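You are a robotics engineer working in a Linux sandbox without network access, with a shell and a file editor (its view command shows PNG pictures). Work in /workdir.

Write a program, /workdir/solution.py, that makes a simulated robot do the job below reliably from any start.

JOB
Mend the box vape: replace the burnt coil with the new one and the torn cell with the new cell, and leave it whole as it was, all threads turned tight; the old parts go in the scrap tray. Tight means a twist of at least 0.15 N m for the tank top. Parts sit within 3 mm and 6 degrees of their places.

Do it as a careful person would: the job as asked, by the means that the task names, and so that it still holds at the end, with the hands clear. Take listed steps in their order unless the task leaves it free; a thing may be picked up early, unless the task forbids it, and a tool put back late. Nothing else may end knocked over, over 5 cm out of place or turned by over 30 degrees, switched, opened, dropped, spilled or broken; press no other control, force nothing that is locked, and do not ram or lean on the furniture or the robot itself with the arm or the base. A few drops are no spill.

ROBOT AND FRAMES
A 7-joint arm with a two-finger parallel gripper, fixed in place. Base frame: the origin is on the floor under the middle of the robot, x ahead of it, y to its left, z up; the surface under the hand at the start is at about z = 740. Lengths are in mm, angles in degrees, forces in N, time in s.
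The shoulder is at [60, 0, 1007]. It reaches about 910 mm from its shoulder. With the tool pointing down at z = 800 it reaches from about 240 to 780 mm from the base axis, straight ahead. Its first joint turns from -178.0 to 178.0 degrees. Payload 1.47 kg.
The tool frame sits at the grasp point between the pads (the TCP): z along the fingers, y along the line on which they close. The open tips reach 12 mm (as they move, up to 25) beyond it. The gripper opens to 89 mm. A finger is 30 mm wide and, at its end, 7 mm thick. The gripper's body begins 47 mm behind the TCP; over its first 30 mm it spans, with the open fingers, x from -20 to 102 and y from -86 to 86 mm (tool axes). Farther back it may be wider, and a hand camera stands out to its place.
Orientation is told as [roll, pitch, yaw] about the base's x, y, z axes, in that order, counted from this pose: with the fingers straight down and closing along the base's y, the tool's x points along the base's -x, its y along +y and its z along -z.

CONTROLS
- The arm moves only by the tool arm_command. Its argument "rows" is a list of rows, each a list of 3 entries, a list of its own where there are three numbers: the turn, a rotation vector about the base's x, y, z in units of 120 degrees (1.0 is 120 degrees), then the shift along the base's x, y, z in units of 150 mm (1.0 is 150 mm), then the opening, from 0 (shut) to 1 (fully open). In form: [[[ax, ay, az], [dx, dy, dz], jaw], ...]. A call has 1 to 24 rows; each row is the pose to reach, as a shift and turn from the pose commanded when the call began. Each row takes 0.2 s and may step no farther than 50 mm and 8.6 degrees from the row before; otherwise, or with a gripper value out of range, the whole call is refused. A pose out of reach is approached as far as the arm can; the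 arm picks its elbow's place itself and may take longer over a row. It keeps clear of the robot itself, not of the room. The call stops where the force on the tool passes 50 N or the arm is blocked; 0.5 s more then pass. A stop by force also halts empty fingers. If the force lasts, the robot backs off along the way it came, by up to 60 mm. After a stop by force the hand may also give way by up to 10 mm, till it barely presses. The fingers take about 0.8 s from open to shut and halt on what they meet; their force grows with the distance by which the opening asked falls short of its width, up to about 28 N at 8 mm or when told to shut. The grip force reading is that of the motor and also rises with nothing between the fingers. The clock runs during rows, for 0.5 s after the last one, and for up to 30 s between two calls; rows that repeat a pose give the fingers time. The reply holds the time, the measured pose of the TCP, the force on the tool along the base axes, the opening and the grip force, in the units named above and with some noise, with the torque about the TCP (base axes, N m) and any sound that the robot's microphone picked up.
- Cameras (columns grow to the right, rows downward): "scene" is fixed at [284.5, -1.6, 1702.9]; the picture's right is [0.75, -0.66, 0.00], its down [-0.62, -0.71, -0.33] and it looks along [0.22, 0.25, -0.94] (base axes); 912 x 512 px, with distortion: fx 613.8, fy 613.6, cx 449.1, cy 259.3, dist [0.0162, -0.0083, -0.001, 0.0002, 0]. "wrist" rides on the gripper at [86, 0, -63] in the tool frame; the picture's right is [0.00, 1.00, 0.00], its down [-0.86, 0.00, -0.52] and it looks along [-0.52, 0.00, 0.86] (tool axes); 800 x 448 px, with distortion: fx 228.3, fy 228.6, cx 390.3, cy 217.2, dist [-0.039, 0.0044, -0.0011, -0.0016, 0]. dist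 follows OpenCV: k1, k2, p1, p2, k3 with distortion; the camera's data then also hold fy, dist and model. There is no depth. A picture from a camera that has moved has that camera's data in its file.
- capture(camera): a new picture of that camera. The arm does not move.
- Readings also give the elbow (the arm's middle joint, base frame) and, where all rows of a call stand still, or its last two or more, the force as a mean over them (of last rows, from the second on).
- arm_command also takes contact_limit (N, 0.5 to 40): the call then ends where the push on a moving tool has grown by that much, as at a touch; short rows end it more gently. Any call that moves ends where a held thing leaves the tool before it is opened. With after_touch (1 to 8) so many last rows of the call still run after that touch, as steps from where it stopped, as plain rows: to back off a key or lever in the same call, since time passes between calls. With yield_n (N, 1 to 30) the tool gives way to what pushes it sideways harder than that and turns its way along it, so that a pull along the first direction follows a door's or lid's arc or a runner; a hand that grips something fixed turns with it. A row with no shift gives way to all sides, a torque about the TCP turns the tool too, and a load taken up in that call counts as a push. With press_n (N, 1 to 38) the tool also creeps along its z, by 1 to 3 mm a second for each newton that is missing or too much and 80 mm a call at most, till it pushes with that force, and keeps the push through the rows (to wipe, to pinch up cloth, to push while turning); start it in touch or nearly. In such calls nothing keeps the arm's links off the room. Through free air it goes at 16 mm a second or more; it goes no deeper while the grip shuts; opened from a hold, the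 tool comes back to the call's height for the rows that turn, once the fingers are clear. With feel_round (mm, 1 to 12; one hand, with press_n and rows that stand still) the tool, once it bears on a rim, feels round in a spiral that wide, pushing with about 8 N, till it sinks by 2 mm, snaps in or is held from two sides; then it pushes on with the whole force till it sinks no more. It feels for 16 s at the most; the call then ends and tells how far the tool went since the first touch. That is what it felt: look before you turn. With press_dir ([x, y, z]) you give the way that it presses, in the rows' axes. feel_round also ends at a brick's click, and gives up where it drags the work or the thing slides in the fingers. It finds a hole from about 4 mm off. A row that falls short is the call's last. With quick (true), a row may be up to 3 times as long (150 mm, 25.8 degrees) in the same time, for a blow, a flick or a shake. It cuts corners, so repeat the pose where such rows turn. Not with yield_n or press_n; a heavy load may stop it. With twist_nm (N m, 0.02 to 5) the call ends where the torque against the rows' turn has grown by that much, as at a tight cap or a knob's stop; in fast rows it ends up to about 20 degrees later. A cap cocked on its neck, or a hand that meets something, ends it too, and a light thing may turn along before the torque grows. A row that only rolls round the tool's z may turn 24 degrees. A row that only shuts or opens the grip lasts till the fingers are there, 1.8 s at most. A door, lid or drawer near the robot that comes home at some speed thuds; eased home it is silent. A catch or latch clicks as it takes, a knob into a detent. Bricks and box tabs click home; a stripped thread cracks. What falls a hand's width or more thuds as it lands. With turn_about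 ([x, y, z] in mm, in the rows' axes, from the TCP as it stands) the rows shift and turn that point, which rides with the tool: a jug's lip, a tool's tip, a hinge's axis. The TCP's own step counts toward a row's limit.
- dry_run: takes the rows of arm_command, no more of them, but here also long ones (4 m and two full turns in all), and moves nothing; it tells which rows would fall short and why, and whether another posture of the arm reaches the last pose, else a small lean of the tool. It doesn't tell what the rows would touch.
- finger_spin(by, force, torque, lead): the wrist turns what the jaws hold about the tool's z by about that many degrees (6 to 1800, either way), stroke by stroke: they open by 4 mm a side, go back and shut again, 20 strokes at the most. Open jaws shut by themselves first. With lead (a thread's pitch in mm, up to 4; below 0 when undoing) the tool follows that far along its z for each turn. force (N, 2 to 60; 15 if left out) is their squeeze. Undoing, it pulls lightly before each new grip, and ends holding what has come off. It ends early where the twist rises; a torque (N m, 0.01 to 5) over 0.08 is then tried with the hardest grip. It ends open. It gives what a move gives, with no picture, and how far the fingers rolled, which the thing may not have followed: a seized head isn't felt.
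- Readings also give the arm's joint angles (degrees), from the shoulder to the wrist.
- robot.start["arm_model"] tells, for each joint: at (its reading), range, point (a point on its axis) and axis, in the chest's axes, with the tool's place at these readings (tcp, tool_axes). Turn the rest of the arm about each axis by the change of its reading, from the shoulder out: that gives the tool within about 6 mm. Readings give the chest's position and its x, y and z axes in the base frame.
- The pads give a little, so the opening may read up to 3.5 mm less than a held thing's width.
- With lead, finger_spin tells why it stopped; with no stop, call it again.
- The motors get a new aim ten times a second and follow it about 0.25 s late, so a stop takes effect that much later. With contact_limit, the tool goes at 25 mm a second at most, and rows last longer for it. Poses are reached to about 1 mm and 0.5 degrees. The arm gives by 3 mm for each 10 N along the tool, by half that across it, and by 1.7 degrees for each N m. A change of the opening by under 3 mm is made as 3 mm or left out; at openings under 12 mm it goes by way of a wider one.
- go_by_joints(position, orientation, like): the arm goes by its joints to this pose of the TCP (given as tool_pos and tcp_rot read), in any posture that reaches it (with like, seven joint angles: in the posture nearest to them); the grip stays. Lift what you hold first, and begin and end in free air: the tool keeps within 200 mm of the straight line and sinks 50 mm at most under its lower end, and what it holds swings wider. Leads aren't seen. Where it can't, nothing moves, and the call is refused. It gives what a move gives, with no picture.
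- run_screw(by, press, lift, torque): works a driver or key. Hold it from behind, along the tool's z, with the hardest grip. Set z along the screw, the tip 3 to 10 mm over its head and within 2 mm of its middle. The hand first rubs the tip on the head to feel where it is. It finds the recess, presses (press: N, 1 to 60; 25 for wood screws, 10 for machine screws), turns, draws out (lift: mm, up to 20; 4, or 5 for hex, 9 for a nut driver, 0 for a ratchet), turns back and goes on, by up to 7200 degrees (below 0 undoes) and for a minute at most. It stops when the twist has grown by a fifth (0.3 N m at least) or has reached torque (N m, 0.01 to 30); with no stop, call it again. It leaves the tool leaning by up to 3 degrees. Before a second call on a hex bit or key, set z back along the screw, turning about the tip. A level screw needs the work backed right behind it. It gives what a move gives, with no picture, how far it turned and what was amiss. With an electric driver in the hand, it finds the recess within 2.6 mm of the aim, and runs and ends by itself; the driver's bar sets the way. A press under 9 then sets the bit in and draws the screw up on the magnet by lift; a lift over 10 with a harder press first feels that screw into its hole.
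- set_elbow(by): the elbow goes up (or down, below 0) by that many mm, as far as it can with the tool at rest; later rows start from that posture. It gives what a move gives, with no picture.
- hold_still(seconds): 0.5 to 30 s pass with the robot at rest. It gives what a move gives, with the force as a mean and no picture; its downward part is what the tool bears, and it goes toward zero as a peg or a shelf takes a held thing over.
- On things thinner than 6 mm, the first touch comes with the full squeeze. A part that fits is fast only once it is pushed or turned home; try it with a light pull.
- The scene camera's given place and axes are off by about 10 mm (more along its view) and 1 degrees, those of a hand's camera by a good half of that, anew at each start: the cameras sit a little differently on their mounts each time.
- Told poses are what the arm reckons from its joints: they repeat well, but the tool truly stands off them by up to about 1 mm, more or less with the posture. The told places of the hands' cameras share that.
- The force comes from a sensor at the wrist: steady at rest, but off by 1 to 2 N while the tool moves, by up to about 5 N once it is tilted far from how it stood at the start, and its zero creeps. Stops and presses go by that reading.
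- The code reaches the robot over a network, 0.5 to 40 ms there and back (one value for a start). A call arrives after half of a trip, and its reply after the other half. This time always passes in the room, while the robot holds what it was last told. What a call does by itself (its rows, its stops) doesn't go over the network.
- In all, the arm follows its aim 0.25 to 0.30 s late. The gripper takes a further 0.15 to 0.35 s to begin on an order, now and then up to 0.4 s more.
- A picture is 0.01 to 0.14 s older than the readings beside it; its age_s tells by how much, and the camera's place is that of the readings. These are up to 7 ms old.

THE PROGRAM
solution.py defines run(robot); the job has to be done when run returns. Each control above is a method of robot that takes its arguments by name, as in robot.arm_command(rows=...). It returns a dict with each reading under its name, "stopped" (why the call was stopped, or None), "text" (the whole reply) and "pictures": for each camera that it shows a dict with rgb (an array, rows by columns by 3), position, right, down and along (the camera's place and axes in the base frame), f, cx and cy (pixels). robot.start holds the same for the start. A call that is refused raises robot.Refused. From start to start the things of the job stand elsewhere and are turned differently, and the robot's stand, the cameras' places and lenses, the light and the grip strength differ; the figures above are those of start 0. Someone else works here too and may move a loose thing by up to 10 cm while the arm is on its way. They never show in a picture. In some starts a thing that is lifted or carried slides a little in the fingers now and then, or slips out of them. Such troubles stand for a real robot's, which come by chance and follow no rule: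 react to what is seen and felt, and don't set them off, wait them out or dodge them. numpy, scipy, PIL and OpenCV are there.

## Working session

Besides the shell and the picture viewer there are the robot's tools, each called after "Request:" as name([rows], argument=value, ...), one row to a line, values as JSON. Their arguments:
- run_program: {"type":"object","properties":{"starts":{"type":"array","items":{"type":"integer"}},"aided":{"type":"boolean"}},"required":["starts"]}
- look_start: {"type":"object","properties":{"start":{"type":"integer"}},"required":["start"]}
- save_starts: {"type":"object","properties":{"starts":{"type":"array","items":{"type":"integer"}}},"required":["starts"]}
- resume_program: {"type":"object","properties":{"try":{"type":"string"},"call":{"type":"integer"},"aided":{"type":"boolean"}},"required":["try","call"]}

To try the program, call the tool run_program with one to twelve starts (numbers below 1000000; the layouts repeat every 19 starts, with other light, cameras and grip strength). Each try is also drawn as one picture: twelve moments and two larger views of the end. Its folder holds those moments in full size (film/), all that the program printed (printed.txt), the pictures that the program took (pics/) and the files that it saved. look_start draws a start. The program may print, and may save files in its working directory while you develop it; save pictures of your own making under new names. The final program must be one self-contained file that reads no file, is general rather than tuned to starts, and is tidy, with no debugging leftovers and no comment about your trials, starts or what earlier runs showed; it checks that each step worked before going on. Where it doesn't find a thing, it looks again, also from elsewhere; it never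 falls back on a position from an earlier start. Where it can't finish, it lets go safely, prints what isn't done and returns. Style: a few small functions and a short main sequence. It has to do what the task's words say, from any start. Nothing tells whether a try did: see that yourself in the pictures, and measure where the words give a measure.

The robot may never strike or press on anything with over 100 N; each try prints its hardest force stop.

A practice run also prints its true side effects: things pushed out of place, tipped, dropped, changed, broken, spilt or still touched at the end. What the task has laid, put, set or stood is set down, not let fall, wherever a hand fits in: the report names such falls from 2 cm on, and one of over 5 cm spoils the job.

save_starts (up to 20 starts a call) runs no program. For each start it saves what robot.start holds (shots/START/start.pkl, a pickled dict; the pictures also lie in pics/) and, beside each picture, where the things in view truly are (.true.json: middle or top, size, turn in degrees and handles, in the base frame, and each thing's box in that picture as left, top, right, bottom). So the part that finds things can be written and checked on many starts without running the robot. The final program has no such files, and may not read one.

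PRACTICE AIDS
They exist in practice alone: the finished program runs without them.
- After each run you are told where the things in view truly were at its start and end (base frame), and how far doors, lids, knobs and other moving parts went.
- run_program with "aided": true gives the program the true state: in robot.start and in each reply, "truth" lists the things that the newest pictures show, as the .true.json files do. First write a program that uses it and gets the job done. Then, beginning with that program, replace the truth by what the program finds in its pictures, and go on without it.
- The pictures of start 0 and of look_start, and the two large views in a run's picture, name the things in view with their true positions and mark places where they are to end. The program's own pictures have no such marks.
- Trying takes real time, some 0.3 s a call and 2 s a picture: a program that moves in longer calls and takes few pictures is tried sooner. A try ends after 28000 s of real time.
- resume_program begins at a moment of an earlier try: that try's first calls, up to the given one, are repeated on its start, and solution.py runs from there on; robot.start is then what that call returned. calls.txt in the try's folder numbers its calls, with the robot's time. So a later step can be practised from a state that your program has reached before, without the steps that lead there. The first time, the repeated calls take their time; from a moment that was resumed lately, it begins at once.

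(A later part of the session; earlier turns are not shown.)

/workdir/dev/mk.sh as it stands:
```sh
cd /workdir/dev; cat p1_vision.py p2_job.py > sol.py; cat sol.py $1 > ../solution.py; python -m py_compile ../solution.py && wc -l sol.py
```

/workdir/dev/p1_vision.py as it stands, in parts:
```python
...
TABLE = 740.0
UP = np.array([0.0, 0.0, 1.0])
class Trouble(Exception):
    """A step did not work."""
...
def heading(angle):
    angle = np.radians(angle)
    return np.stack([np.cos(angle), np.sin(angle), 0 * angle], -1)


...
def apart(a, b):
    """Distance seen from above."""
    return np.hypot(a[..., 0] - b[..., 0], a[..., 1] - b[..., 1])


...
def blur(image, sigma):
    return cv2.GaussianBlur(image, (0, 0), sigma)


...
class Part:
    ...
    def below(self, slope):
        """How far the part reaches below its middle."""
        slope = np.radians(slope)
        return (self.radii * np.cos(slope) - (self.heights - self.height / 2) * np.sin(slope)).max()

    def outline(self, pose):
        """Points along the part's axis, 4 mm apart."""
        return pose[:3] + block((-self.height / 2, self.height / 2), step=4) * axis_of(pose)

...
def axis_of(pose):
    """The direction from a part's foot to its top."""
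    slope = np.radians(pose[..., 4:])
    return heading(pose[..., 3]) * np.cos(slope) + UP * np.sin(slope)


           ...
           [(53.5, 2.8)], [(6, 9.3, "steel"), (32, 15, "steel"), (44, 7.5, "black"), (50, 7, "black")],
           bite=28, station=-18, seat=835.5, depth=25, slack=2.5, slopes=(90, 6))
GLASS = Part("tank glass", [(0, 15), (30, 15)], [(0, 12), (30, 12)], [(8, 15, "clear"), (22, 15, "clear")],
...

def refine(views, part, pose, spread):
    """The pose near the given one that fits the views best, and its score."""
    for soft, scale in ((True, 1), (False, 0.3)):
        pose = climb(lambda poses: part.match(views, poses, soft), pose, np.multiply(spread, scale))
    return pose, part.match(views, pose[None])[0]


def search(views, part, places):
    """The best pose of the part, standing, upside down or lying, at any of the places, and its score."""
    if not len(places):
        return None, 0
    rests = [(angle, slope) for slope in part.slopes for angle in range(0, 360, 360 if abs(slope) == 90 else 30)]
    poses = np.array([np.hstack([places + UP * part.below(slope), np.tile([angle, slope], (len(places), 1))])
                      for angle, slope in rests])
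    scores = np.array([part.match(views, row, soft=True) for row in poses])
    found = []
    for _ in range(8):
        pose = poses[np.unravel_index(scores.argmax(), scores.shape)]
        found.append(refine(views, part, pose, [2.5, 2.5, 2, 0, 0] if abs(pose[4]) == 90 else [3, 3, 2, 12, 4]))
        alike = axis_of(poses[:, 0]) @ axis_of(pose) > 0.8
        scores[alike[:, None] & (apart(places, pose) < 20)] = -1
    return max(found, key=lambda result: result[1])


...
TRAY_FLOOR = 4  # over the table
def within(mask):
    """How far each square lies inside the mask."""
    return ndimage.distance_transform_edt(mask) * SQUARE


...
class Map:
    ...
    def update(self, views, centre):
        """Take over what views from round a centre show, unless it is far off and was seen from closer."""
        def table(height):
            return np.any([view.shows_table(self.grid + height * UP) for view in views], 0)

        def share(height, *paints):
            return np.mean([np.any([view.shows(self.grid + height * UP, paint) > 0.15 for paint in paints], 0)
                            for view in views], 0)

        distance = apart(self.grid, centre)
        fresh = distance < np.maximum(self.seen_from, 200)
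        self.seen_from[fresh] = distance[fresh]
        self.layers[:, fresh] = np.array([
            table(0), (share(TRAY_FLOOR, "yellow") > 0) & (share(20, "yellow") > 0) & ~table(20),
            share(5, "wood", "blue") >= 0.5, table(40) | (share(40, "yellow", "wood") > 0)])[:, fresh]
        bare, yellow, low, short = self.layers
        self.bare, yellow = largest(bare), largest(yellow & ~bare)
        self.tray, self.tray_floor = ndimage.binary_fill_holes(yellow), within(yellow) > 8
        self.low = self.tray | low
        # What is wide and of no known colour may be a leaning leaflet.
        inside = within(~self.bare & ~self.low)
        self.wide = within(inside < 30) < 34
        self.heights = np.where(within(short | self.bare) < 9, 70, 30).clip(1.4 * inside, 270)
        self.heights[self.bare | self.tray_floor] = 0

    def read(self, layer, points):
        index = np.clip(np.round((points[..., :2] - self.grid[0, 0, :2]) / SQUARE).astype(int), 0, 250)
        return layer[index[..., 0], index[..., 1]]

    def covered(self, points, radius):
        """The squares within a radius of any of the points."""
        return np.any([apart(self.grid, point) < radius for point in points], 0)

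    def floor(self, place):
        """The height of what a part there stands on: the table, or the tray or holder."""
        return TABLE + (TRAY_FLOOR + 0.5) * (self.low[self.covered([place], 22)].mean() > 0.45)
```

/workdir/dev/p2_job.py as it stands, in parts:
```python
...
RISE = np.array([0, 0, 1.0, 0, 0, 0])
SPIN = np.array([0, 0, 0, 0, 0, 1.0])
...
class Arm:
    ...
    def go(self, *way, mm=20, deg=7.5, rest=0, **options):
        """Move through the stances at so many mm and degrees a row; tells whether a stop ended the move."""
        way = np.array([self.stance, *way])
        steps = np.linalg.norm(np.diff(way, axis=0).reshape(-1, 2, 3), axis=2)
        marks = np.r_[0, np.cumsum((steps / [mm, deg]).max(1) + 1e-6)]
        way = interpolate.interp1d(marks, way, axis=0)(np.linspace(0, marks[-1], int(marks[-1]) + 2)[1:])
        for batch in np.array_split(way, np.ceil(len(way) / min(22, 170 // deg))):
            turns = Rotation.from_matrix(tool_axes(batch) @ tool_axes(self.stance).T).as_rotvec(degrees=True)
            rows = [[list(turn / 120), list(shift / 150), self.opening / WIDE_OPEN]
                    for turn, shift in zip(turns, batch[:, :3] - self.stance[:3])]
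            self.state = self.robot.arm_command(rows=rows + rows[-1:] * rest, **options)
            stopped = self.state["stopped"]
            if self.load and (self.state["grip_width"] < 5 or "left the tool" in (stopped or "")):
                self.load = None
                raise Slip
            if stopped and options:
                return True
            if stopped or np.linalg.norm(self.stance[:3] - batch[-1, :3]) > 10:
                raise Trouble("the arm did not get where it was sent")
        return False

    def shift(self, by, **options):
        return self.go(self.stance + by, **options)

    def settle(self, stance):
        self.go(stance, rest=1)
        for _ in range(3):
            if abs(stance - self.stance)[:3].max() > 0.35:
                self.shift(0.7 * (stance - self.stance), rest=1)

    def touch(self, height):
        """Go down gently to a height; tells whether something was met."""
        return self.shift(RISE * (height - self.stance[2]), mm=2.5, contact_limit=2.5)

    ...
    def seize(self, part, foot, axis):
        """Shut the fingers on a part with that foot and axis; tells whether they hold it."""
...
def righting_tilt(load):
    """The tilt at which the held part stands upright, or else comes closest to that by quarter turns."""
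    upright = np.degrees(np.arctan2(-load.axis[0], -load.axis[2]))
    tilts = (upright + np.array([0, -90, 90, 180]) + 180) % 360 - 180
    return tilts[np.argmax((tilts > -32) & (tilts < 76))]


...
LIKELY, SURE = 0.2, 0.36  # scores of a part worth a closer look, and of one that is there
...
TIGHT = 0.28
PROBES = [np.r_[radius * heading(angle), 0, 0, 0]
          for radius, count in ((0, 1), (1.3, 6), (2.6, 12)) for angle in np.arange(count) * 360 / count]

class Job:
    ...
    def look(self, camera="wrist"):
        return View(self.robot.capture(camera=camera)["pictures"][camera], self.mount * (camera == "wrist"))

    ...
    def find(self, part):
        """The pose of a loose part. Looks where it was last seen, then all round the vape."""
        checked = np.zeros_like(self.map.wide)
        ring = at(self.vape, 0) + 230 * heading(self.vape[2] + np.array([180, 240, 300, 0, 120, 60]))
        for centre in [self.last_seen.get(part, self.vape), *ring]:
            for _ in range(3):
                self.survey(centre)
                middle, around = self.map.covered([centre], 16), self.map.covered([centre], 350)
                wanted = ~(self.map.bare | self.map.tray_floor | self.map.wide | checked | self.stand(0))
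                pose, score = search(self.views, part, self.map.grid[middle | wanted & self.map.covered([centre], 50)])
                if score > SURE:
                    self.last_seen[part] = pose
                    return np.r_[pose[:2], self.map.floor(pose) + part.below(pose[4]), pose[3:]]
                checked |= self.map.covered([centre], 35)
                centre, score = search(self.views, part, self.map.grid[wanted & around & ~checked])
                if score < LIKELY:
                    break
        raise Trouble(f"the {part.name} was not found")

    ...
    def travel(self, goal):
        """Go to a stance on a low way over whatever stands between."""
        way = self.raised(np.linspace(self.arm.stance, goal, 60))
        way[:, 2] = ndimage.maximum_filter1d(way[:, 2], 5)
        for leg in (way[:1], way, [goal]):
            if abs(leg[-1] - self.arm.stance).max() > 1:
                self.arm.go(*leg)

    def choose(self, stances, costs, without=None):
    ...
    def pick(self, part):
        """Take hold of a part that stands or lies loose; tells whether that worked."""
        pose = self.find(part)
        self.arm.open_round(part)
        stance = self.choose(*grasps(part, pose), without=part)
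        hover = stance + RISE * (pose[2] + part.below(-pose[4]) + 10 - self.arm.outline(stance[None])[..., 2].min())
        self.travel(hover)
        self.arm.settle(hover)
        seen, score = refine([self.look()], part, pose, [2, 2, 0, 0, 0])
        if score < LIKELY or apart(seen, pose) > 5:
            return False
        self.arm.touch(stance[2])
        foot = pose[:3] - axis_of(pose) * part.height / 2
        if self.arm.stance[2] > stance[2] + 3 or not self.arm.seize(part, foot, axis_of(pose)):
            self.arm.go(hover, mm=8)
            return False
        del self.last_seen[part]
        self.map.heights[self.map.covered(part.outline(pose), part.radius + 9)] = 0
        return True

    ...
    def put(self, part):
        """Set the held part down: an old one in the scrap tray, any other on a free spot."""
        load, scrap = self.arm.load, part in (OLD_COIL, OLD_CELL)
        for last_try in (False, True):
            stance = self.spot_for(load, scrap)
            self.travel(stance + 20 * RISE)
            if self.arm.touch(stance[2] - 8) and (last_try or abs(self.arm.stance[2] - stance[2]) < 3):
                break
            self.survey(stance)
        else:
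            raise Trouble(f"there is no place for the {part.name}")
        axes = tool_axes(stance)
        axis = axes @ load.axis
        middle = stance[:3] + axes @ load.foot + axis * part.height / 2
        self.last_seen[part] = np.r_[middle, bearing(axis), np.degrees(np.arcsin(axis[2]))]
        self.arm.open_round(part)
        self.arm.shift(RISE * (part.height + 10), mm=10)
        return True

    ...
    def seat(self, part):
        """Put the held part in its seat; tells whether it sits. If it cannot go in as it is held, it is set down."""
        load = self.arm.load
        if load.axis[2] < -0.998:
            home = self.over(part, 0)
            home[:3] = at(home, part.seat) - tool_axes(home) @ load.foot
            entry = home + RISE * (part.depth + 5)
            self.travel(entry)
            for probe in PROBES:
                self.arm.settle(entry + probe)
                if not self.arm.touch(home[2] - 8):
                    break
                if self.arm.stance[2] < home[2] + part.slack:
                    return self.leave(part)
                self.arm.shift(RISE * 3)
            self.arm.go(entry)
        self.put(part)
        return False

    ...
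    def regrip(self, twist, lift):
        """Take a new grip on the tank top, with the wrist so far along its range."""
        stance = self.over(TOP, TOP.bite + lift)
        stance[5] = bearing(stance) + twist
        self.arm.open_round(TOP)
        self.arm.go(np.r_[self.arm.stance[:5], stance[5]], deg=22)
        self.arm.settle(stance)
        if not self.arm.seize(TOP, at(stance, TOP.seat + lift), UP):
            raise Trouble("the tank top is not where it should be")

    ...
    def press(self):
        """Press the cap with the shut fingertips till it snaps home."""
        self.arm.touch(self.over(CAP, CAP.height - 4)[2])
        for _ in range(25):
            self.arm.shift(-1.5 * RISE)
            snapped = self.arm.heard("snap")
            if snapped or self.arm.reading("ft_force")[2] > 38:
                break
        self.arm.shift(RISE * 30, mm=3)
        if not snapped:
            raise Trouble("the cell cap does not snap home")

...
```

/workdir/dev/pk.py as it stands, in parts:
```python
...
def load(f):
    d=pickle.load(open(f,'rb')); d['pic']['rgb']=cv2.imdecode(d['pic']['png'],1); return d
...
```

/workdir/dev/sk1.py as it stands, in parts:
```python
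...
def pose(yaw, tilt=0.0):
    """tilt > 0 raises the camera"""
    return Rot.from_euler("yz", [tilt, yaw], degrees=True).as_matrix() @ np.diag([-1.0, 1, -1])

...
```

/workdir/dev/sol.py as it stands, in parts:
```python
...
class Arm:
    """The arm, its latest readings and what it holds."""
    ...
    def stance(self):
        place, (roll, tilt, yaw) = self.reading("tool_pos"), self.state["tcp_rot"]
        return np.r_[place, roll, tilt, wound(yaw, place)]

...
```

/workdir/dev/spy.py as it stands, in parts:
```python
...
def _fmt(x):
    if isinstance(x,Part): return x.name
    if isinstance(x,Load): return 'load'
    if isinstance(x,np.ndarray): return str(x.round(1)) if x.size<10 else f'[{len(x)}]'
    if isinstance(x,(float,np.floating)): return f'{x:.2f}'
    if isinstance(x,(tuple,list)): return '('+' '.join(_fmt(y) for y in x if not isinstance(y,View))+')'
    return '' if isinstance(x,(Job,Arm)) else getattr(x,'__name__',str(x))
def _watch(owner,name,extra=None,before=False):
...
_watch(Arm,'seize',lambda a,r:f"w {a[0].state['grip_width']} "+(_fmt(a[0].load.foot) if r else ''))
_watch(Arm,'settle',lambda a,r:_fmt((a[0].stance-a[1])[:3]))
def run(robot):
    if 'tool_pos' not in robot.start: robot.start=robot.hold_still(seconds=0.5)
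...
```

```bash
cd /workdir; grep -v "settle\|look_round" runs/027_start0/log.txt | cut -c1-210
```

```text
#1 t=0.0 v1 sight_stand ([0. 0. 0.] 840) = [568.2 155.1 765. ] 
#3 t=6.3 v2 sight_stand ([568.2 155.1 765. ] 260) = [563.  157.7 765. ] 
#14 t=20.1 v7 fit_vape (() [563.  157.7 765. ]) = ([570.3 174.9 -89.9] [ 2.5 -3.6 -0.7 -0.4  0.2  0.2] 0.53) 
#14 t=20.1 v7 >> bring ( tank top put)
#31 t=45.3 v12 touch ( 886.25) = False [570.1 193.4 886.1] +-0.1
#32 t=46.9 v12 seize ( tank top [570.3 192.9 833.2] [0. 0. 1.]) = True w 30.5 [ 0.3  0.  52.9]
#36 t=51.7 v12 seize ( tank top [570.3 192.9 833.2] [0. 0. 1.]) = True w 30.5 [ 0.2  0.  53.1]
#46 t=66.3 v12 seize ( tank top [570.3 192.9 833.9] [0. 0. 1.]) = True w 30.5 [ 0.6  0.  52.4]
#55 t=80.2 v12 seize ( tank top [570.3 192.9 834.5] [0. 0. 1.]) = True w 29.7 [-0.1  0.  53.2]
#63 t=92.8 v12 seize ( tank top [570.3 192.9 835.1] [0. 0. 1.]) = True w 30.5 [ 0.6  0.  53.6]
#67 t=99.4 v12 take ( tank top -2.25) = True 
#67 t=99.4 v12 >> put ( tank top)
#67 t=99.4 v12 choose ( [2250] [2250]) = [479.6 185.5 793.6   0.    0.2 341.2] 
#71 t=106.1 v12 touch ( 785.64) = True [479.8 185.7 793.6] +8.0
#73 t=109.6 v12 >> bring ( tank glass put)
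#90 t=133.2 v17 touch ( 864.00) = False [570.1 192.8 864.2] +0.2
#91 t=134.8 v17 seize ( tank glass [570.3 192.9 830. ] [0. 0. 1.]) = True w 30.5 [ 0.   0.  34.4]
#92 t=136.0 v17 take ( tank glass 0) = True 
#92 t=136.0 v17 >> put ( tank glass)
#92 t=136.0 v17 choose ( [2250] [2250]) = [447.  121.8 774.5   0.    0.2  95.2] 
#96 t=143.2 v17 touch ( 766.50) = True [447.  122.  774.1] +7.6
#98 t=146.3 v17 >> bring ( burnt coil put)
#120 t=180.1 v22 touch ( 860.50) = False [570.4 192.6 859.8] +-0.7
#121 t=181.7 v22 seize ( burnt coil [570.3 192.9 825. ] [0. 0. 1.]) = True w 12.7 [ 0.1  0.  35.1]
#122 t=182.6 v22 take ( burnt coil 0) = True 
#122 t=182.6 v22 >> put ( burnt coil)
#122 t=182.6 v22 choose ( [570] [570]) = [559.   -6.3 779.1   0.   -0.1  79.4] 
#126 t=190.0 v22 touch ( 771.14) = True [559.3  -6.5 778.9] +7.8
#128 t=192.8 v22 >> bring ( new coil seat)
#140 t=209.2 v27 search (() new coil [81]) = ([535.2 160.3 746.7 180.5 -12.8] 0.24) err [  48.2 -136.7   -5.3] tilt 0
#140 t=209.2 v27 search (() new coil [1659]) = ([487.8 296.3 753.2   0.   90. ] 0.45) err [ 0.8 -0.7  1.2] tilt 0
#150 t=224.2 v32 search (() new coil [119]) = ([487.9 297.4 752.3   0.   90. ] 0.39) err [0.9 0.4 0.3] tilt 0
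#151 t=226.9 v32 choose ( [124] [124]) = [487.9 297.4 775.5   0.    0.   71.4] 
#158 t=233.5 v33 refine (() new coil [487.9 297.4 752.    0.   90. ] (2 2 0 0 0)) = ([487.3 296.8 752.    0.   90. ] 0.64) err [ 0.3 -0.2  0. ] tilt 0
#159 t=236.2 v33 touch ( 775.50) = False [487.8 297.3 775.6] +0.1
#160 t=237.8 v33 seize ( new coil [487.9 297.4 740. ] [0. 0. 1.]) = True w 12.7 [-0.3  0.  35.8]
#160 t=237.8 v33 pick ( new coil) = True 
#160 t=237.8 v33 >> seat ( new coil)
#166 t=246.6 v33 touch ( 852.80) = True [570.1 193.1 867.2] +14.4
#170 t=250.6 v33 touch ( 852.80) = True [571.3 192.6 867.8] +15.0
#176 t=257.3 v33 touch ( 852.80) = True [570.7 193.9 860.6] +7.8
#181 t=264.8 v33 touch ( 870.00) = True [570.8 192.6 873.5] +3.5
#182 t=265.5 v33 feel ( new coil) = -0.50 
#182 t=265.5 v33 leave ( new coil) = True 
#182 t=265.5 v33 >> bring ( tank glass seat)
#195 t=282.1 v38 search (() tank glass [52]) = ([447.2 128.7 745.4   0.   90. ] 0.55) err [ 0.2  5.7 -9.6] tilt 0
#196 t=284.4 v38 choose ( [124] [124]) = [447.2 128.7 774.    0.    0.   96.1] 
#201 t=294.3 v39 refine (() tank glass [447.2 128.7 755.    0.   90. ] (2 2 0 0 0)) = ([446.8 122.2 755.    0.   90. ] 0.70) err [-0.2 -0.8  0. ] tilt 0
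#201 t=294.3 v39 pick ( tank glass) = False 
#215 t=311.8 v44 search (() tank glass [52]) = ([444.7 126.5 748.3   0.   90. ] 0.52) err [-2.3  3.5 -6.7] tilt 0
#216 t=314.4 v44 choose ( [124] [124]) = [444.7 126.5 774.    0.    0.   95.9] 
#222 t=325.2 v45 refine (() tank glass [444.7 126.5 755.    0.   90. ] (2 2 0 0 0)) = ([446.9 122.5 755.    0.   90. ] 0.69) err [-0.1 -0.5  0. ] tilt 0
#223 t=328.5 v45 touch ( 774.00) = False [444.9 127.1 774. ] +0.0
#224 t=330.6 v45 held off tank glass [ 4.2  0.6 19.3]
#224 t=330.6 v45 seize ( tank glass [444.7 126.5 740. ] [0. 0. 1.]) = True w 30.5 [ 0.7  0.  34.3]
#224 t=330.6 v45 pick ( tank glass) = True 
#224 t=330.6 v45 >> seat ( tank glass)
#232 t=341.4 v45 touch ( 856.30) = True [570.4 193.4 867.4] +11.1
#238 t=348.7 v45 touch ( 856.30) = True [572.  193.8 867.2] +10.9
#244 t=356.0 v45 touch ( 856.30) = True [570.9 194.8 867.2] +10.9
#250 t=363.3 v45 touch ( 856.30) = True [569.7 195.1 867.1] +10.8
#256 t=370.6 v45 touch ( 856.30) = True [569.3 194.  867.3] +11.0
#262 t=378.0 v45 touch ( 856.30) = True [569.7 192.2 866.8] +10.5
#266 t=383.4 v45 touch ( 856.30) = True [570.8 192.2 866.8] +10.5
#272 t=390.7 v45 touch ( 856.30) = True [573.3 194.1 866.7] +10.4
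#277 t=397.1 v45 touch ( 856.30) = True [573.  194.9 866.8] +10.5
#282 t=403.5 v45 touch ( 856.30) = True [572.2 195.3 866.7] +10.4
#288 t=411.0 v45 touch ( 856.30) = True [570.4 196.9 863.9] +7.6
#293 t=419.4 v45 touch ( 881.00) = True [570.2 193.5 884.4] +3.4
#294 t=420.3 v45 feel ( tank glass) = -0.60 
#294 t=420.3 v45 leave ( tank glass) = True 
#294 t=420.3 v45 >> bring ( tank top seat)
#307 t=436.4 v50 search (() tank top [55]) = ([479.4 186.2 767.3   0.   90. ] 0.55) err [0.4 0.2 7.3] tilt 0
#308 t=438.9 v50 choose ( [124] [124]) = [479.4 186.2 793.    0.    0.  341.2] 
#315 t=445.0 v51 refine (() tank top [479.4 186.2 766.8   0.   90. ] (2 2 0 0 0)) = ([479.  186.1 766.8   0.   90. ] 0.49) err [-0.   0.1  6.8] tilt 0
#316 t=448.7 v51 touch ( 793.00) = False [478.8 186.3 793.4] +0.4
#317 t=450.1 v51 seize ( tank top [479.4 186.2 740. ] [0. 0. 1.]) = True w 30.5 [-0.9  0.  53.1]
#317 t=450.1 v51 pick ( tank top) = True 
#317 t=450.1 v51 >> seat ( tank top)
#326 t=467.2 v51 touch ( 880.60) = True [570.  192.6 888.4] +7.8
#331 t=476.4 v51 touch ( 910.00) = True [571.1 193.5 913.8] +3.8
#332 t=477.2 v51 feel ( tank top) = -0.20 
#332 t=477.2 v51 leave ( tank top) = True 
#332 t=477.2 v51 >> screw ()
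#342 t=490.3 v51 seize ( tank top [570.3 192.9 835.5] [0. 0. 1.]) = True w 30.0 [ 0.1  0.  52.7]
#352 t=504.9 v51 seize ( tank top [570.3 192.9 834.9] [0. 0. 1.]) = True w 30.5 [-0.2  0.  52.9]
#363 t=520.1 v51 seize ( tank top [570.3 192.9 834.2] [0. 0. 1.]) = True w 30.0 [-0.2  0.  53.4]
#374 t=535.6 v51 seize ( tank top [570.3 192.9 833.6] [0. 0. 1.]) = True w 30.0 [-0.  0. 53.]
#382 t=552.1 v51 seize ( tank top [570.3 192.9 833.2] [0. 0. 1.]) = True w 30.5 [-0.3  0.  53. ]
#397 t=564.8 v51 screw () = False 
#397 t=564.8 v51 >> bring ( cell cap put)
#414 t=594.3 v56 touch ( 849.00) = False [570.1 157.3 848.6] +-0.4
#415 t=595.8 v56 seize ( cell cap [570.3 156.9 820. ] [0. 0. 1.]) = True w 27.5 [ 0.3  0.  28.7]
#415 t=595.8 v56 >> pop ()
#429 t=606.5 v56 heard: pop
#431 t=609.2 v56 take ( cell cap -1) = True 
#431 t=609.2 v56 >> put ( cell cap)
#431 t=609.2 v56 choose ( [2250] [2250]) = [479.3 201.6 768.7   0.    0.  342.8] 
#436 t=622.6 v56 touch ( 760.70) = True [479.  201.5 768.2] +7.5
#438 t=625.5 v56 >> bring ( torn cell put)
#458 t=652.5 v61 touch ( 847.50) = False [570.5 156.1 847.3] +-0.2
#459 t=653.9 v61 seize ( torn cell [570.3 156.9 771. ] [0. 0. 1.]) = True w 18.1 [-0.9  0.  76.3]
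#460 t=655.8 v61 take ( torn cell 0) = True 
#460 t=655.8 v61 >> put ( torn cell)
#460 t=655.8 v61 choose ( [540] [540]) = [574.9  24.9 820.3   0.    0.1  82.6] 
#464 t=663.3 v61 touch ( 812.30) = True [575.3  25.4 820.5] +8.2
#466 t=666.8 v61 >> bring ( new cell seat)
#478 t=682.6 v66 search (() new cell [77]) = ([535.1 170.1 745.3 253.6  15.7] 0.16) err [ -66.9 -183.9  -26.7] tilt 0
#478 t=682.6 v66 search (() new cell [1567]) = ([602.2 353.9 773.4   0.   90. ] 0.58) err [ 0.2 -0.1  1.4] tilt 0
#489 t=698.5 v71 search (() new cell [122]) = ([602.3 354.3 773.2   0.   90. ] 0.49) err [0.3 0.3 1.2] tilt 0
#490 t=701.1 v71 choose ( [124] [124]) = [602.3 354.3 816.5   0.    0.   70.5] 
#495 t=705.4 v72 refine (() new cell [602.3 354.3 772.5   0.   90. ] (2 2 0 0 0)) = ([602.3 354.  772.5   0.   90. ] 0.67) err [ 0.3 -0.   0.5] tilt 0
#496 t=708.1 v72 touch ( 816.50) = False [602.3 354.8 816.6] +0.1
#497 t=709.6 v72 seize ( new cell [602.3 354.3 740. ] [0. 0. 1.]) = True w 17.6 [ 0.5  0.  76.5]
#497 t=709.6 v72 pick ( new cell) = True 
#497 t=709.6 v72 >> seat ( new cell)
#503 t=723.4 v72 touch ( 839.50) = True [570.4 156.6 847.5] +8.0
#510 t=735.9 v72 touch ( 857.00) = True [571.  157.5 860.4] +3.4
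#511 t=736.8 v72 feel ( new cell) = -0.60 
#511 t=736.8 v72 leave ( new cell) = True 
#511 t=736.8 v72 >> bring ( cell cap seat)
#523 t=753.1 v77 search (() cell cap [108]) = ([479.5 201.8 751.9   0.   90. ] 0.56) err [ 0.5 -0.2  1.9] tilt 0
#524 t=755.8 v77 choose ( [124] [124]) = [479.5 201.8 769.    0.    0.  342.8] 
#528 t=759.5 v78 refine (() cell cap [479.5 201.8 750.5   0.   90. ] (2 2 0 0 0)) = ([479.2 201.6 750.5   0.   90. ] 0.55) err [ 0.2 -0.4  0.5] tilt 0
#529 t=762.5 v78 touch ( 769.00) = False [479.1 201.8 769.2] +0.2
#530 t=763.8 v78 seize ( cell cap [479.5 201.8 740. ] [0. 0. 1.]) = True w 27.5 [-0.4  0.  29. ]
#530 t=763.8 v78 pick ( cell cap) = True 
#530 t=763.8 v78 >> seat ( cell cap)
#539 t=781.2 v78 touch ( 842.00) = True [570.  156.5 849.9] +7.9
#545 t=790.2 v78 touch ( 863.00) = True [571.  156.8 866.8] +3.8
#546 t=791.0 v78 feel ( cell cap) = -0.20 
#546 t=791.0 v78 leave ( cell cap) = True 
#546 t=791.0 v78 >> press ()
#547 t=793.0 v78 touch ( 863.00) = True [570.8 156.4 866.9] +3.9
#556 t=799.8 v78 heard: snap
#558 t=804.1 v78 END {'tank top': ([570.0, 193.0, 853.0], 0), 'tank glass': ([570.0, 193.0, 845.0], 0), 'cell cap': ([570.0, 157.0, 831.0], 0), 'burnt coil': ([559.0, -5.0, 756.0], 0), 'torn cell': ([574.0, 27.
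```

```bash
cd /workdir; grep "settle" runs/027_start0/log.txt | awk -F'None' '{print $2}' | tr '\n' ' '; tail -5 runs/027_start0/calls.txt | cut -c1-300
```

```text
 [0.1 0.  0. ]  [0.  0.3 0. ]  [-0.2  0.7  0.3]  [0.  0.  0.1]  [ 0.1 -0.2  0.3]  [-0.1  0.2  0.2]  [-0.2 -0.1  0.2]  [ 0.2 -0.2 -0.7]  [-0.3 -0.2 -0.2]  [-0.1  0.1  0.3]  [ 0.7 -0.1  0.6]  [ 0.1 -0.1  0.3]  [-0.3  0.2 -0.2]  [-0.4 -0.5 -0.2]  [ 0.   1.1 -0.7]  [-0.8 -0.2 -0.1]  [ 0.2 -0.3  0.4]  [0.  0.2 0.1]  [-0. -1.  0.]  [0.3 0.2 0. ]  [ 0.  -0.5 -0.4]  [ 0.1 -0.1  0. ]  [-0.1 -0.3 -0.3]  [-0.7  0.4 -0.8]  [0.2 0.7 0. ]  [-0.4  0.2  0.5]  [-0.5 -0.1 -0.5]  [-0.2  0.  -0.2]  [-0.3 -0.3  0.2]  [-0.1 -0.3 -0.1]  [ 0.  -0.2 -0. ]  [-0.2  0.2  0.1]  [-0.1  0.   0.1]  [ 0.3  0.2 -0.2]  [ 0.1 -0.1  0.1]  [-0.2  0.1 -0.1]  [-0.4 -0.4 -0.1] 554 798.2 s arm_command
555 799.0 s arm_command
556 799.8 s arm_command
557 802.5 s arm_command
558 804.1 s arm_command
```

```bash
cd /workdir/dev; cat > x1.py <<'E'
np.set_printoptions(suppress=True,precision=1,linewidth=200)
def run(robot):
    robot.start=robot.hold_still(seconds=0.5)
    arm=Arm(robot); p0=arm.stance[:3].copy(); cmd=np.zeros(3)
    def step(d,n=2):
        nonlocal cmd
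        arm.state=robot.arm_command(rows=[[[0,0,0],list(np.array(d)/150),arm.state['grip_width']/88.8]]*n); cmd=cmd+d
        return str((arm.stance[:3]-p0-cmd).round(1))
    print('zero',*[step([0,0,0]) for _ in range(3)])
    print('+.4x',*[step([.4,0,0]) for _ in range(6)])
    print('-.4x',*[step([-.4,0,0]) for _ in range(6)])
    print('+.4y',*[step([0,.4,0]) for _ in range(6)])
    print('-.4y',*[step([0,-.4,0]) for _ in range(6)])
    print('long',*[step([0,s,0],6) for s in (1,-1,1,-1)])
    print('z',*[step([0,0,s],2) for s in (8,-8,8,-8,8,-8)])
    print('z+y',*[step([0,0.5*(s>0),s],2) for s in (8,-8,8,-8,8,-8)])
E
cat sol.py x1.py > ../solution.py
```

```text
(no output)
```

Request:
resume_program(try="027_start0", call=14, aided=true)

```text
start 0: the program ran to its end; ended at 65 s after 44 calls; force stops 0; side effects: none; picture: runs/028_start0/film.png
truly, at the start (base frame, mm): new coil middle [487.0, 297.0, 752.0], turned 45.0 degrees; tank glass middle [570.0, 193.0, 845.0], turned -90.0 degrees; new cell middle [602.0, 354.0, 772.0], turned 128.0 degrees; tank top middle [570.0, 193.0, 853.0], turned -90.0 degrees; drip tip middle [570.0, 193.0, 878.0], turned -90.0 degrees; cell cap middle [570.0, 157.0, 831.0], turned -90.0 degrees; scrap top [560.0, -15.0, 744.0], turned -90.0 degrees; box vape middle [570.0, 175.0, 790.0], turned -90.0 degrees; spares holder middle [540.0, 345.0, 753.0], turned -90.0 degrees
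truly, at the end (base frame, mm): new coil middle [487.0, 297.0, 752.0], turned 45.0 degrees; tank glass middle [570.0, 193.0, 845.0], turned -90.0 degrees; new cell middle [602.0, 354.0, 772.0], turned 128.0 degrees; tank top middle [570.0, 193.0, 853.0], turned -90.0 degrees; drip tip middle [570.0, 193.0, 878.0], turned -90.0 degrees; cell cap middle [570.0, 157.0, 831.0], turned -90.0 degrees; scrap top [560.0, -15.0, 744.0], turned -90.0 degrees; box vape middle [570.0, 175.0, 790.0], turned -90.0 degrees; scrap tray middle [560.0, -15.0, 750.0], turned -90.0 degrees; spares holder middle [540.0, 345.0, 753.0], turned -90.0 degrees; vape leaflet middle [805.0, 236.0, 873.0], turned -92.0 degrees; thumb nut middle [550.0, -190.0, 747.0], turned -90.0 degrees; thumb nut middle [610.0, -190.0, 747.0], turned -90.0 degrees; thumb nut middle [490.0, -190.0, 747.0], turned -90.0 degrees; thumb nut middle [670.0, -190.0, 747.0], turned -90.0 degrees; bearing bar middle [535.0, -260.0, 747.0], turned -90.0 degrees
zero [0. 0. 0.] [0. 0. 0.] [0. 0. 0.]
+.4x [-0.4  0.   0. ] [ 0.6 -0.1  0.3] [ 0.2 -0.1  0.3] [-0.2 -0.1  0.3] [0.9 0.1 0.3] [0.4 0.1 0.3]
-.4x [0.8 0.1 0.3] [0.2 0.  0.2] [0.7 0.1 0.2] [ 0.5 -0.2  0. ] [ 1.  -0.2 -0.1] [-0.   0.1 -0.1]
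+.4y [ 0.5  0.2 -0.3] [ 0.5 -0.2 -0.3] [ 0.5 -0.6 -0.3] [0.5 0.7 0. ] [0.5 0.2 0. ] [ 0.5 -0.2  0. ]
-.4y [0.5 0.2 0. ] [0.5 0.6 0. ] [ 0.5 -0.6 -0.1] [ 0.5 -0.1 -0.1] [ 0.5  0.3 -0.1] [ 0.5  0.7 -0.1]
long [ 0.5 -0.3 -0.1] [ 0.5  0.7 -0.1] [ 0.5 -0.3 -0.1] [ 0.5  0.7 -0.1]
z [0.5 0.2 0. ] [0.3 0.2 0.1] [-0.   0.2  0.4] [0.2 0.3 0.2] [-0.   0.3  0.3] [0.4 0.7 0.3]
z+y [0.8 0.1 0.8] [0.9 0.2 0.2] [ 0.4 -0.4  0.3] [ 0.8 -0.2 -0.1] [ 1.  -0.2  0.2] [ 0.4  0.2 -0.2]
```

```bash
cd /workdir/dev; cat > ed.py <<'E'
def sub(f,*pairs):
    s=open(f).read()
    for a,b in zip(pairs[::2],pairs[1::2]):
        assert s.count(a)==1,(s.count(a),a)
        s=s.replace(a,b)
    open(f,'w').write(s)
E
python - <<'E'
from ed import sub
sub('p1_vision.py',
'''def refine(views, part, pose, spread):
    """The pose near the given one that fits the views best, and its score."""
''','''def refine(views, part, pose):
    """The pose near the given one that fits the views best, and its score."""
    spread = [2.5, 2.5, 0, 0 if abs(pose[4]) == 90 else 12, 0]
''',
"refine(views, part, pose, [2.5, 2.5, 2, 0, 0] if abs(pose[4]) == 90 else [3, 3, 2, 12, 4])","refine(views, part, pose)",
"slopes=(90, 6)","slopes=(90, 0, 12)",
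'''        self.low = self.tray | low
''','''        low = self.tray | low
        self.floor = self.grid + UP * (TRAY_FLOOR + 0.5) * (cv2.blur(np.float32(low), (11, 11)) > 0.45)[..., None]
''',"within(~self.bare & ~self.low)","within(~self.bare & ~low)",
'''
    def floor(self, place):
        """The height of what a part there stands on: the table, or the tray or holder."""
        return TABLE + (TRAY_FLOOR + 0.5) * (self.low[self.covered([place], 22)].mean() > 0.45)
''','')
sub('p2_job.py',
'''            if stopped and options:
                return True
            if stopped or np.linalg.norm(self.stance[:3] - batch[-1, :3]) > 10:
                raise Trouble("the arm did not get where it was sent")
''','''            if stopped and not options:
                raise Trouble("the arm was stopped on its way")
            if stopped:
                return True
''',
'''    def settle(self, stance):
        self.go(stance, rest=1)
        for _ in range(3):
            if abs(stance - self.stance)[:3].max() > 0.35:
                self.shift(0.7 * (stance - self.stance), rest=1)

''','',
"np.arctan2(-load.axis[0], -load.axis[2])","np.arctan2(load.axis[0], -load.axis[2])",
'''PROBES = [np.r_[radius * heading(angle), 0, 0, 0]
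          for radius, count in ((0, 1), (1.3, 6), (2.6, 12)) for angle in np.arange(count) * 360 / count]''',
'''PROBES = [np.r_[0.65 * np.sqrt(turn) * heading(137.5 * turn), 0, 0, 0] for turn in range(25)]  # a spiral''',
"self.map.grid[middle | wanted & self.map.covered([centre], 50)]","self.map.floor[middle | wanted & self.map.covered([centre], 50)]",
'''                    return np.r_[pose[:2], self.map.floor(pose) + part.below(pose[4]), pose[3:]]''','''                    return pose''',
"self.map.grid[wanted & around & ~checked]","self.map.floor[wanted & around & ~checked]",
'''                self.arm.go(*leg)
''','''                self.arm.go(*leg, rest=1)
            if abs(leg[-1] - self.arm.stance).max() > 6:
                raise Trouble("the arm did not get where it was sent")
''',
'''        self.arm.settle(hover)
        seen, score = refine([self.look()], part, pose, [2, 2, 0, 0, 0])
        if score < LIKELY or apart(seen, pose) > 5:
            return False
        self.arm.touch(stance[2])
        foot = pose[:3] - axis_of(pose) * part.height / 2
        if self.arm.stance[2] > stance[2] + 3 or not self.arm.seize(part, foot, axis_of(pose)):''',
'''        seen, score = refine([self.look()], part, pose)
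        if score < SURE or apart(seen, pose) > 8:
            return False
        self.arm.go(hover + np.r_[seen[:3] - pose[:3], 0, 0, 0])
        self.arm.touch(stance[2])
        foot = seen[:3] - axis_of(pose) * part.height / 2
        if self.arm.stance[2] > stance[2] + 3 or not self.arm.seize(part, foot, axis_of(pose)):''',
'''        self.arm.settle(hover)
        if self.arm.touch''','''        if self.arm.touch''',
"self.arm.settle(entry + probe)","self.arm.go(entry + probe, mm=8)",
'''        self.arm.go(np.r_[self.arm.stance[:5], stance[5]], deg=22)
        self.arm.settle(stance)
''','''        self.arm.shift(SPIN * (stance[5] - self.arm.stance[5]), deg=22)
        self.arm.go(stance)
''',
"self.arm.shift(RISE * 30, mm=3)","self.arm.shift(RISE * 40, mm=4)")
sub('spy.py',"_watch(Arm,'settle',lambda a,r:_fmt((a[0].stance-a[1])[:3]))\n","")
E
sh mk.sh spy.py
```

```text
924 sol.py
```

Request:
run_program(starts=[9,16,2,10], aided=true)

```text
start 9: the program ran to its end; ended at 545 s after 331 calls; force stops 0; side effects: none; picture: runs/029_start9/film.png
truly, at the start (base frame, mm): new coil middle [433.0, 336.0, 746.0], turned -100.0 degrees; tank glass middle [620.0, 293.0, 845.0], turned -90.0 degrees; new cell middle [643.0, 353.0, 772.0], turned 132.0 degrees; tank top middle [620.0, 293.0, 853.0], turned -90.0 degrees; drip tip middle [620.0, 293.0, 878.0], turned -90.0 degrees; cell cap middle [620.0, 257.0, 831.0], turned -90.0 degrees; scrap top [610.0, 85.0, 744.0], turned -90.0 degrees; spares holder middle [471.0, 325.0, 753.0], turned -100.0 degrees; box vape middle [620.0, 275.0, 790.0], turned -90.0 degrees
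truly, at the end (base frame, mm): tank glass middle [493.0, 152.0, 755.0], turned -63.0 degrees; new cell middle [643.0, 353.0, 772.0], turned 132.0 degrees; cell cap middle [619.0, 258.0, 831.0], turned -90.0 degrees; burnt coil middle [605.0, 104.0, 756.0], turned 0.0 degrees; scrap top [610.0, 85.0, 744.0], turned -90.0 degrees; scrap tray middle [610.0, 85.0, 750.0], turned -90.0 degrees; box vape middle [619.0, 276.0, 790.0], turned -90.0 degrees; thumb nut middle [660.0, -90.0, 747.0], turned -90.0 degrees; vape leaflet middle [847.0, 237.0, 873.0], turned -83.0 degrees; thumb nut middle [600.0, -90.0, 747.0], turned -90.0 degrees; thumb nut middle [720.0, -90.0, 747.0], turned -90.0 degrees; thumb nut middle [540.0, -90.0, 747.0], turned -90.0 degrees; bearing bar middle [585.0, -160.0, 747.0], turned -90.0 degrees; mill hopper middle [720.0, -195.0, 761.0], turned -90.0 degrees; bearing bar middle [585.0, -215.0, 747.0], turned -90.0 degrees; side frame middle [585.0, -275.0, 775.0], turned -90.0 degrees
Stopped: the new coil was not found. Not done: fit the new coil; fit the glass; fit the tank top; turn it tight; pull off the cell cap; scrap the torn cell; fit the new cell; fit the cell cap; press it home; check that the burnt coil is in the tray; check that the torn cell is in the tray

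start 16: the program ran to its end; ended at 1022 s after 634 calls; force stops 0; side effects: none; picture: runs/029_start16/film.png
truly, at the start (base frame, mm): new coil middle [620.0, 344.0, 752.0], turned 152.0 degrees; tank glass middle [570.0, 293.0, 845.0], turned -90.0 degrees; new cell middle [417.0, 335.0, 749.0], turned -55.0 degrees; tank top middle [570.0, 293.0, 853.0], turned -90.0 degrees; drip tip middle [570.0, 293.0, 878.0], turned -90.0 degrees; cell cap middle [570.0, 257.0, 831.0], turned -90.0 degrees; scrap top [560.0, 85.0, 744.0], turned -90.0 degrees; spares holder middle [480.0, 381.0, 753.0], turned -72.0 degrees; box vape middle [570.0, 275.0, 790.0], turned -90.0 degrees
truly, at the end (base frame, mm): tank glass middle [570.0, 294.0, 845.0], turned -100.0 degrees; tank top middle [570.0, 293.0, 853.0], turned 105.0 degrees; drip tip middle [570.0, 293.0, 878.0], turned 105.0 degrees; cell cap middle [570.0, 257.0, 831.0], turned 69.0 degrees; burnt coil middle [565.0, 102.0, 756.0], turned -50.0 degrees; torn cell middle [548.0, 55.0, 776.0], turned -98.0 degrees; scrap top [561.0, 85.0, 744.0], turned -90.0 degrees; mill hopper middle [670.0, -195.0, 761.0], turned -90.0 degrees; thumb nut middle [670.0, -90.0, 747.0], turned -90.0 degrees; thumb nut middle [610.0, -90.0, 747.0], turned -90.0 degrees; thumb nut middle [550.0, -90.0, 747.0], turned -90.0 degrees; bearing bar middle [535.0, -160.0, 747.0], turned -90.0 degrees; bearing bar middle [535.0, -215.0, 747.0], turned -90.0 degrees; side frame middle [535.0, -275.0, 775.0], turned -90.0 degrees; thumb nut middle [490.0, -90.0, 747.0], turned -90.0 degrees; catch pan middle [660.0, -325.0, 754.0], turned -90.0 degrees
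Stopped: the burnt coil was not found. Not done: check that the burnt coil is in the tray; check that the torn cell is in the tray

start 2: the program ran to its end; ended at 551 s after 352 calls; force stops 0; side effects: none; picture: runs/029_start2/film.png
truly, at the start (base frame, mm): new coil middle [617.0, 287.0, 752.0], turned -41.0 degrees; tank glass middle [570.0, 193.0, 845.0], turned -90.0 degrees; new cell middle [701.0, 387.0, 772.0], turned 18.0 degrees; tank top middle [570.0, 193.0, 853.0], turned -90.0 degrees; drip tip middle [570.0, 193.0, 878.0], turned -90.0 degrees; cell cap middle [570.0, 157.0, 831.0], turned -90.0 degrees; scrap top [560.0, -15.0, 744.0], turned -90.0 degrees; thumb nut middle [490.0, -190.0, 747.0], turned -90.0 degrees; bearing bar middle [535.0, -260.0, 747.0], turned -90.0 degrees; thumb nut middle [550.0, -190.0, 747.0], turned -90.0 degrees; side frame middle [535.0, -375.0, 775.0], turned -90.0 degrees; bearing bar middle [535.0, -315.0, 747.0], turned -90.0 degrees; thumb nut middle [610.0, -190.0, 747.0], turned -90.0 degrees; side frame middle [535.0, -435.0, 775.0], turned -90.0 degrees; mill hopper middle [670.0, -295.0, 761.0], turned -90.0 degrees; scrap tray middle [560.0, -15.0, 750.0], turned -90.0 degrees
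truly, at the end (base frame, mm): tank glass middle [570.0, 192.0, 845.0], turned 50.0 degrees; new cell middle [701.0, 387.0, 772.0], turned 18.0 degrees; tank top middle [569.0, 192.0, 853.0], turned 114.0 degrees; drip tip middle [569.0, 192.0, 878.0], turned 114.0 degrees; cell cap middle [472.0, 220.0, 750.0], turned 143.0 degrees; burnt coil middle [568.0, -4.0, 756.0], turned -40.0 degrees; torn cell middle [536.0, 11.0, 776.0], turned -104.0 degrees; scrap top [561.0, -15.0, 744.0], turned -90.0 degrees; spares holder middle [540.0, 345.0, 753.0], turned -90.0 degrees; box vape middle [569.0, 174.0, 790.0], turned -90.0 degrees; vape leaflet middle [793.0, 111.0, 873.0], turned -88.0 degrees; scrap tray middle [561.0, -15.0, 750.0], turned -90.0 degrees
Stopped: the arm did not get where it was sent. Not done: fit the new cell; fit the cell cap; press it home; check that the burnt coil is in the tray; check that the torn cell is in the tray

start 10: the program ran to its end; ended at 983 s after 631 calls; force stops 0; side effects: none; picture: runs/029_start10/film.png
truly, at the start (base frame, mm): new coil middle [657.0, 270.0, 752.0], turned -120.0 degrees; tank glass middle [670.0, 193.0, 845.0], turned -90.0 degrees; new cell middle [562.0, 289.0, 777.0], turned -103.0 degrees; tank top middle [670.0, 193.0, 853.0], turned -90.0 degrees; drip tip middle [670.0, 193.0, 878.0], turned -90.0 degrees; cell cap middle [670.0, 157.0, 831.0], turned -90.0 degrees; scrap top [660.0, -15.0, 744.0], turned -90.0 degrees; thumb nut middle [590.0, -190.0, 747.0], turned -90.0 degrees; thumb nut middle [650.0, -190.0, 747.0], turned -90.0 degrees; bearing bar middle [635.0, -260.0, 747.0], turned -90.0 degrees; scrap tray middle [660.0, -15.0, 750.0],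 turned -90.0 degrees
truly, at the end (base frame, mm): tank glass middle [671.0, 192.0, 845.0], turned 60.0 degrees; tank top middle [670.0, 192.0, 853.0], turned -163.0 degrees; drip tip middle [670.0, 192.0, 878.0], turned -163.0 degrees; cell cap middle [670.0, 156.0, 831.0], turned 40.0 degrees; burnt coil middle [653.0, -6.0, 756.0], turned 21.0 degrees; torn cell middle [637.0, 26.0, 776.0], turned -93.0 degrees; scrap top [660.0, -15.0, 744.0], turned -90.0 degrees; thumb nut middle [650.0, -190.0, 747.0], turned -90.0 degrees; thumb nut middle [590.0, -190.0, 747.0], turned -90.0 degrees; thumb nut middle [710.0, -190.0, 747.0], turned -90.0 degrees; bearing bar middle [635.0, -260.0, 747.0], turned -90.0 degrees; thumb nut middle [770.0, -190.0, 747.0], turned -90.0 degrees; bearing bar middle [635.0, -315.0, 747.0], turned -90.0 degrees; mill hopper middle [770.0, -295.0, 761.0], turned -90.0 degrees; scrap tray middle [660.0, -15.0, 750.0], turned -90.0 degrees; side frame middle [635.0, -375.0, 775.0], turned -90.0 degrees
Stopped: the burnt coil was not found. Not done: check that the burnt coil is in the tray; check that the torn cell is in the tray
```

```bash
cd /workdir; ls runs | tail -4
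```

```text
029_start10
029_start16
029_start2
029_start9
```

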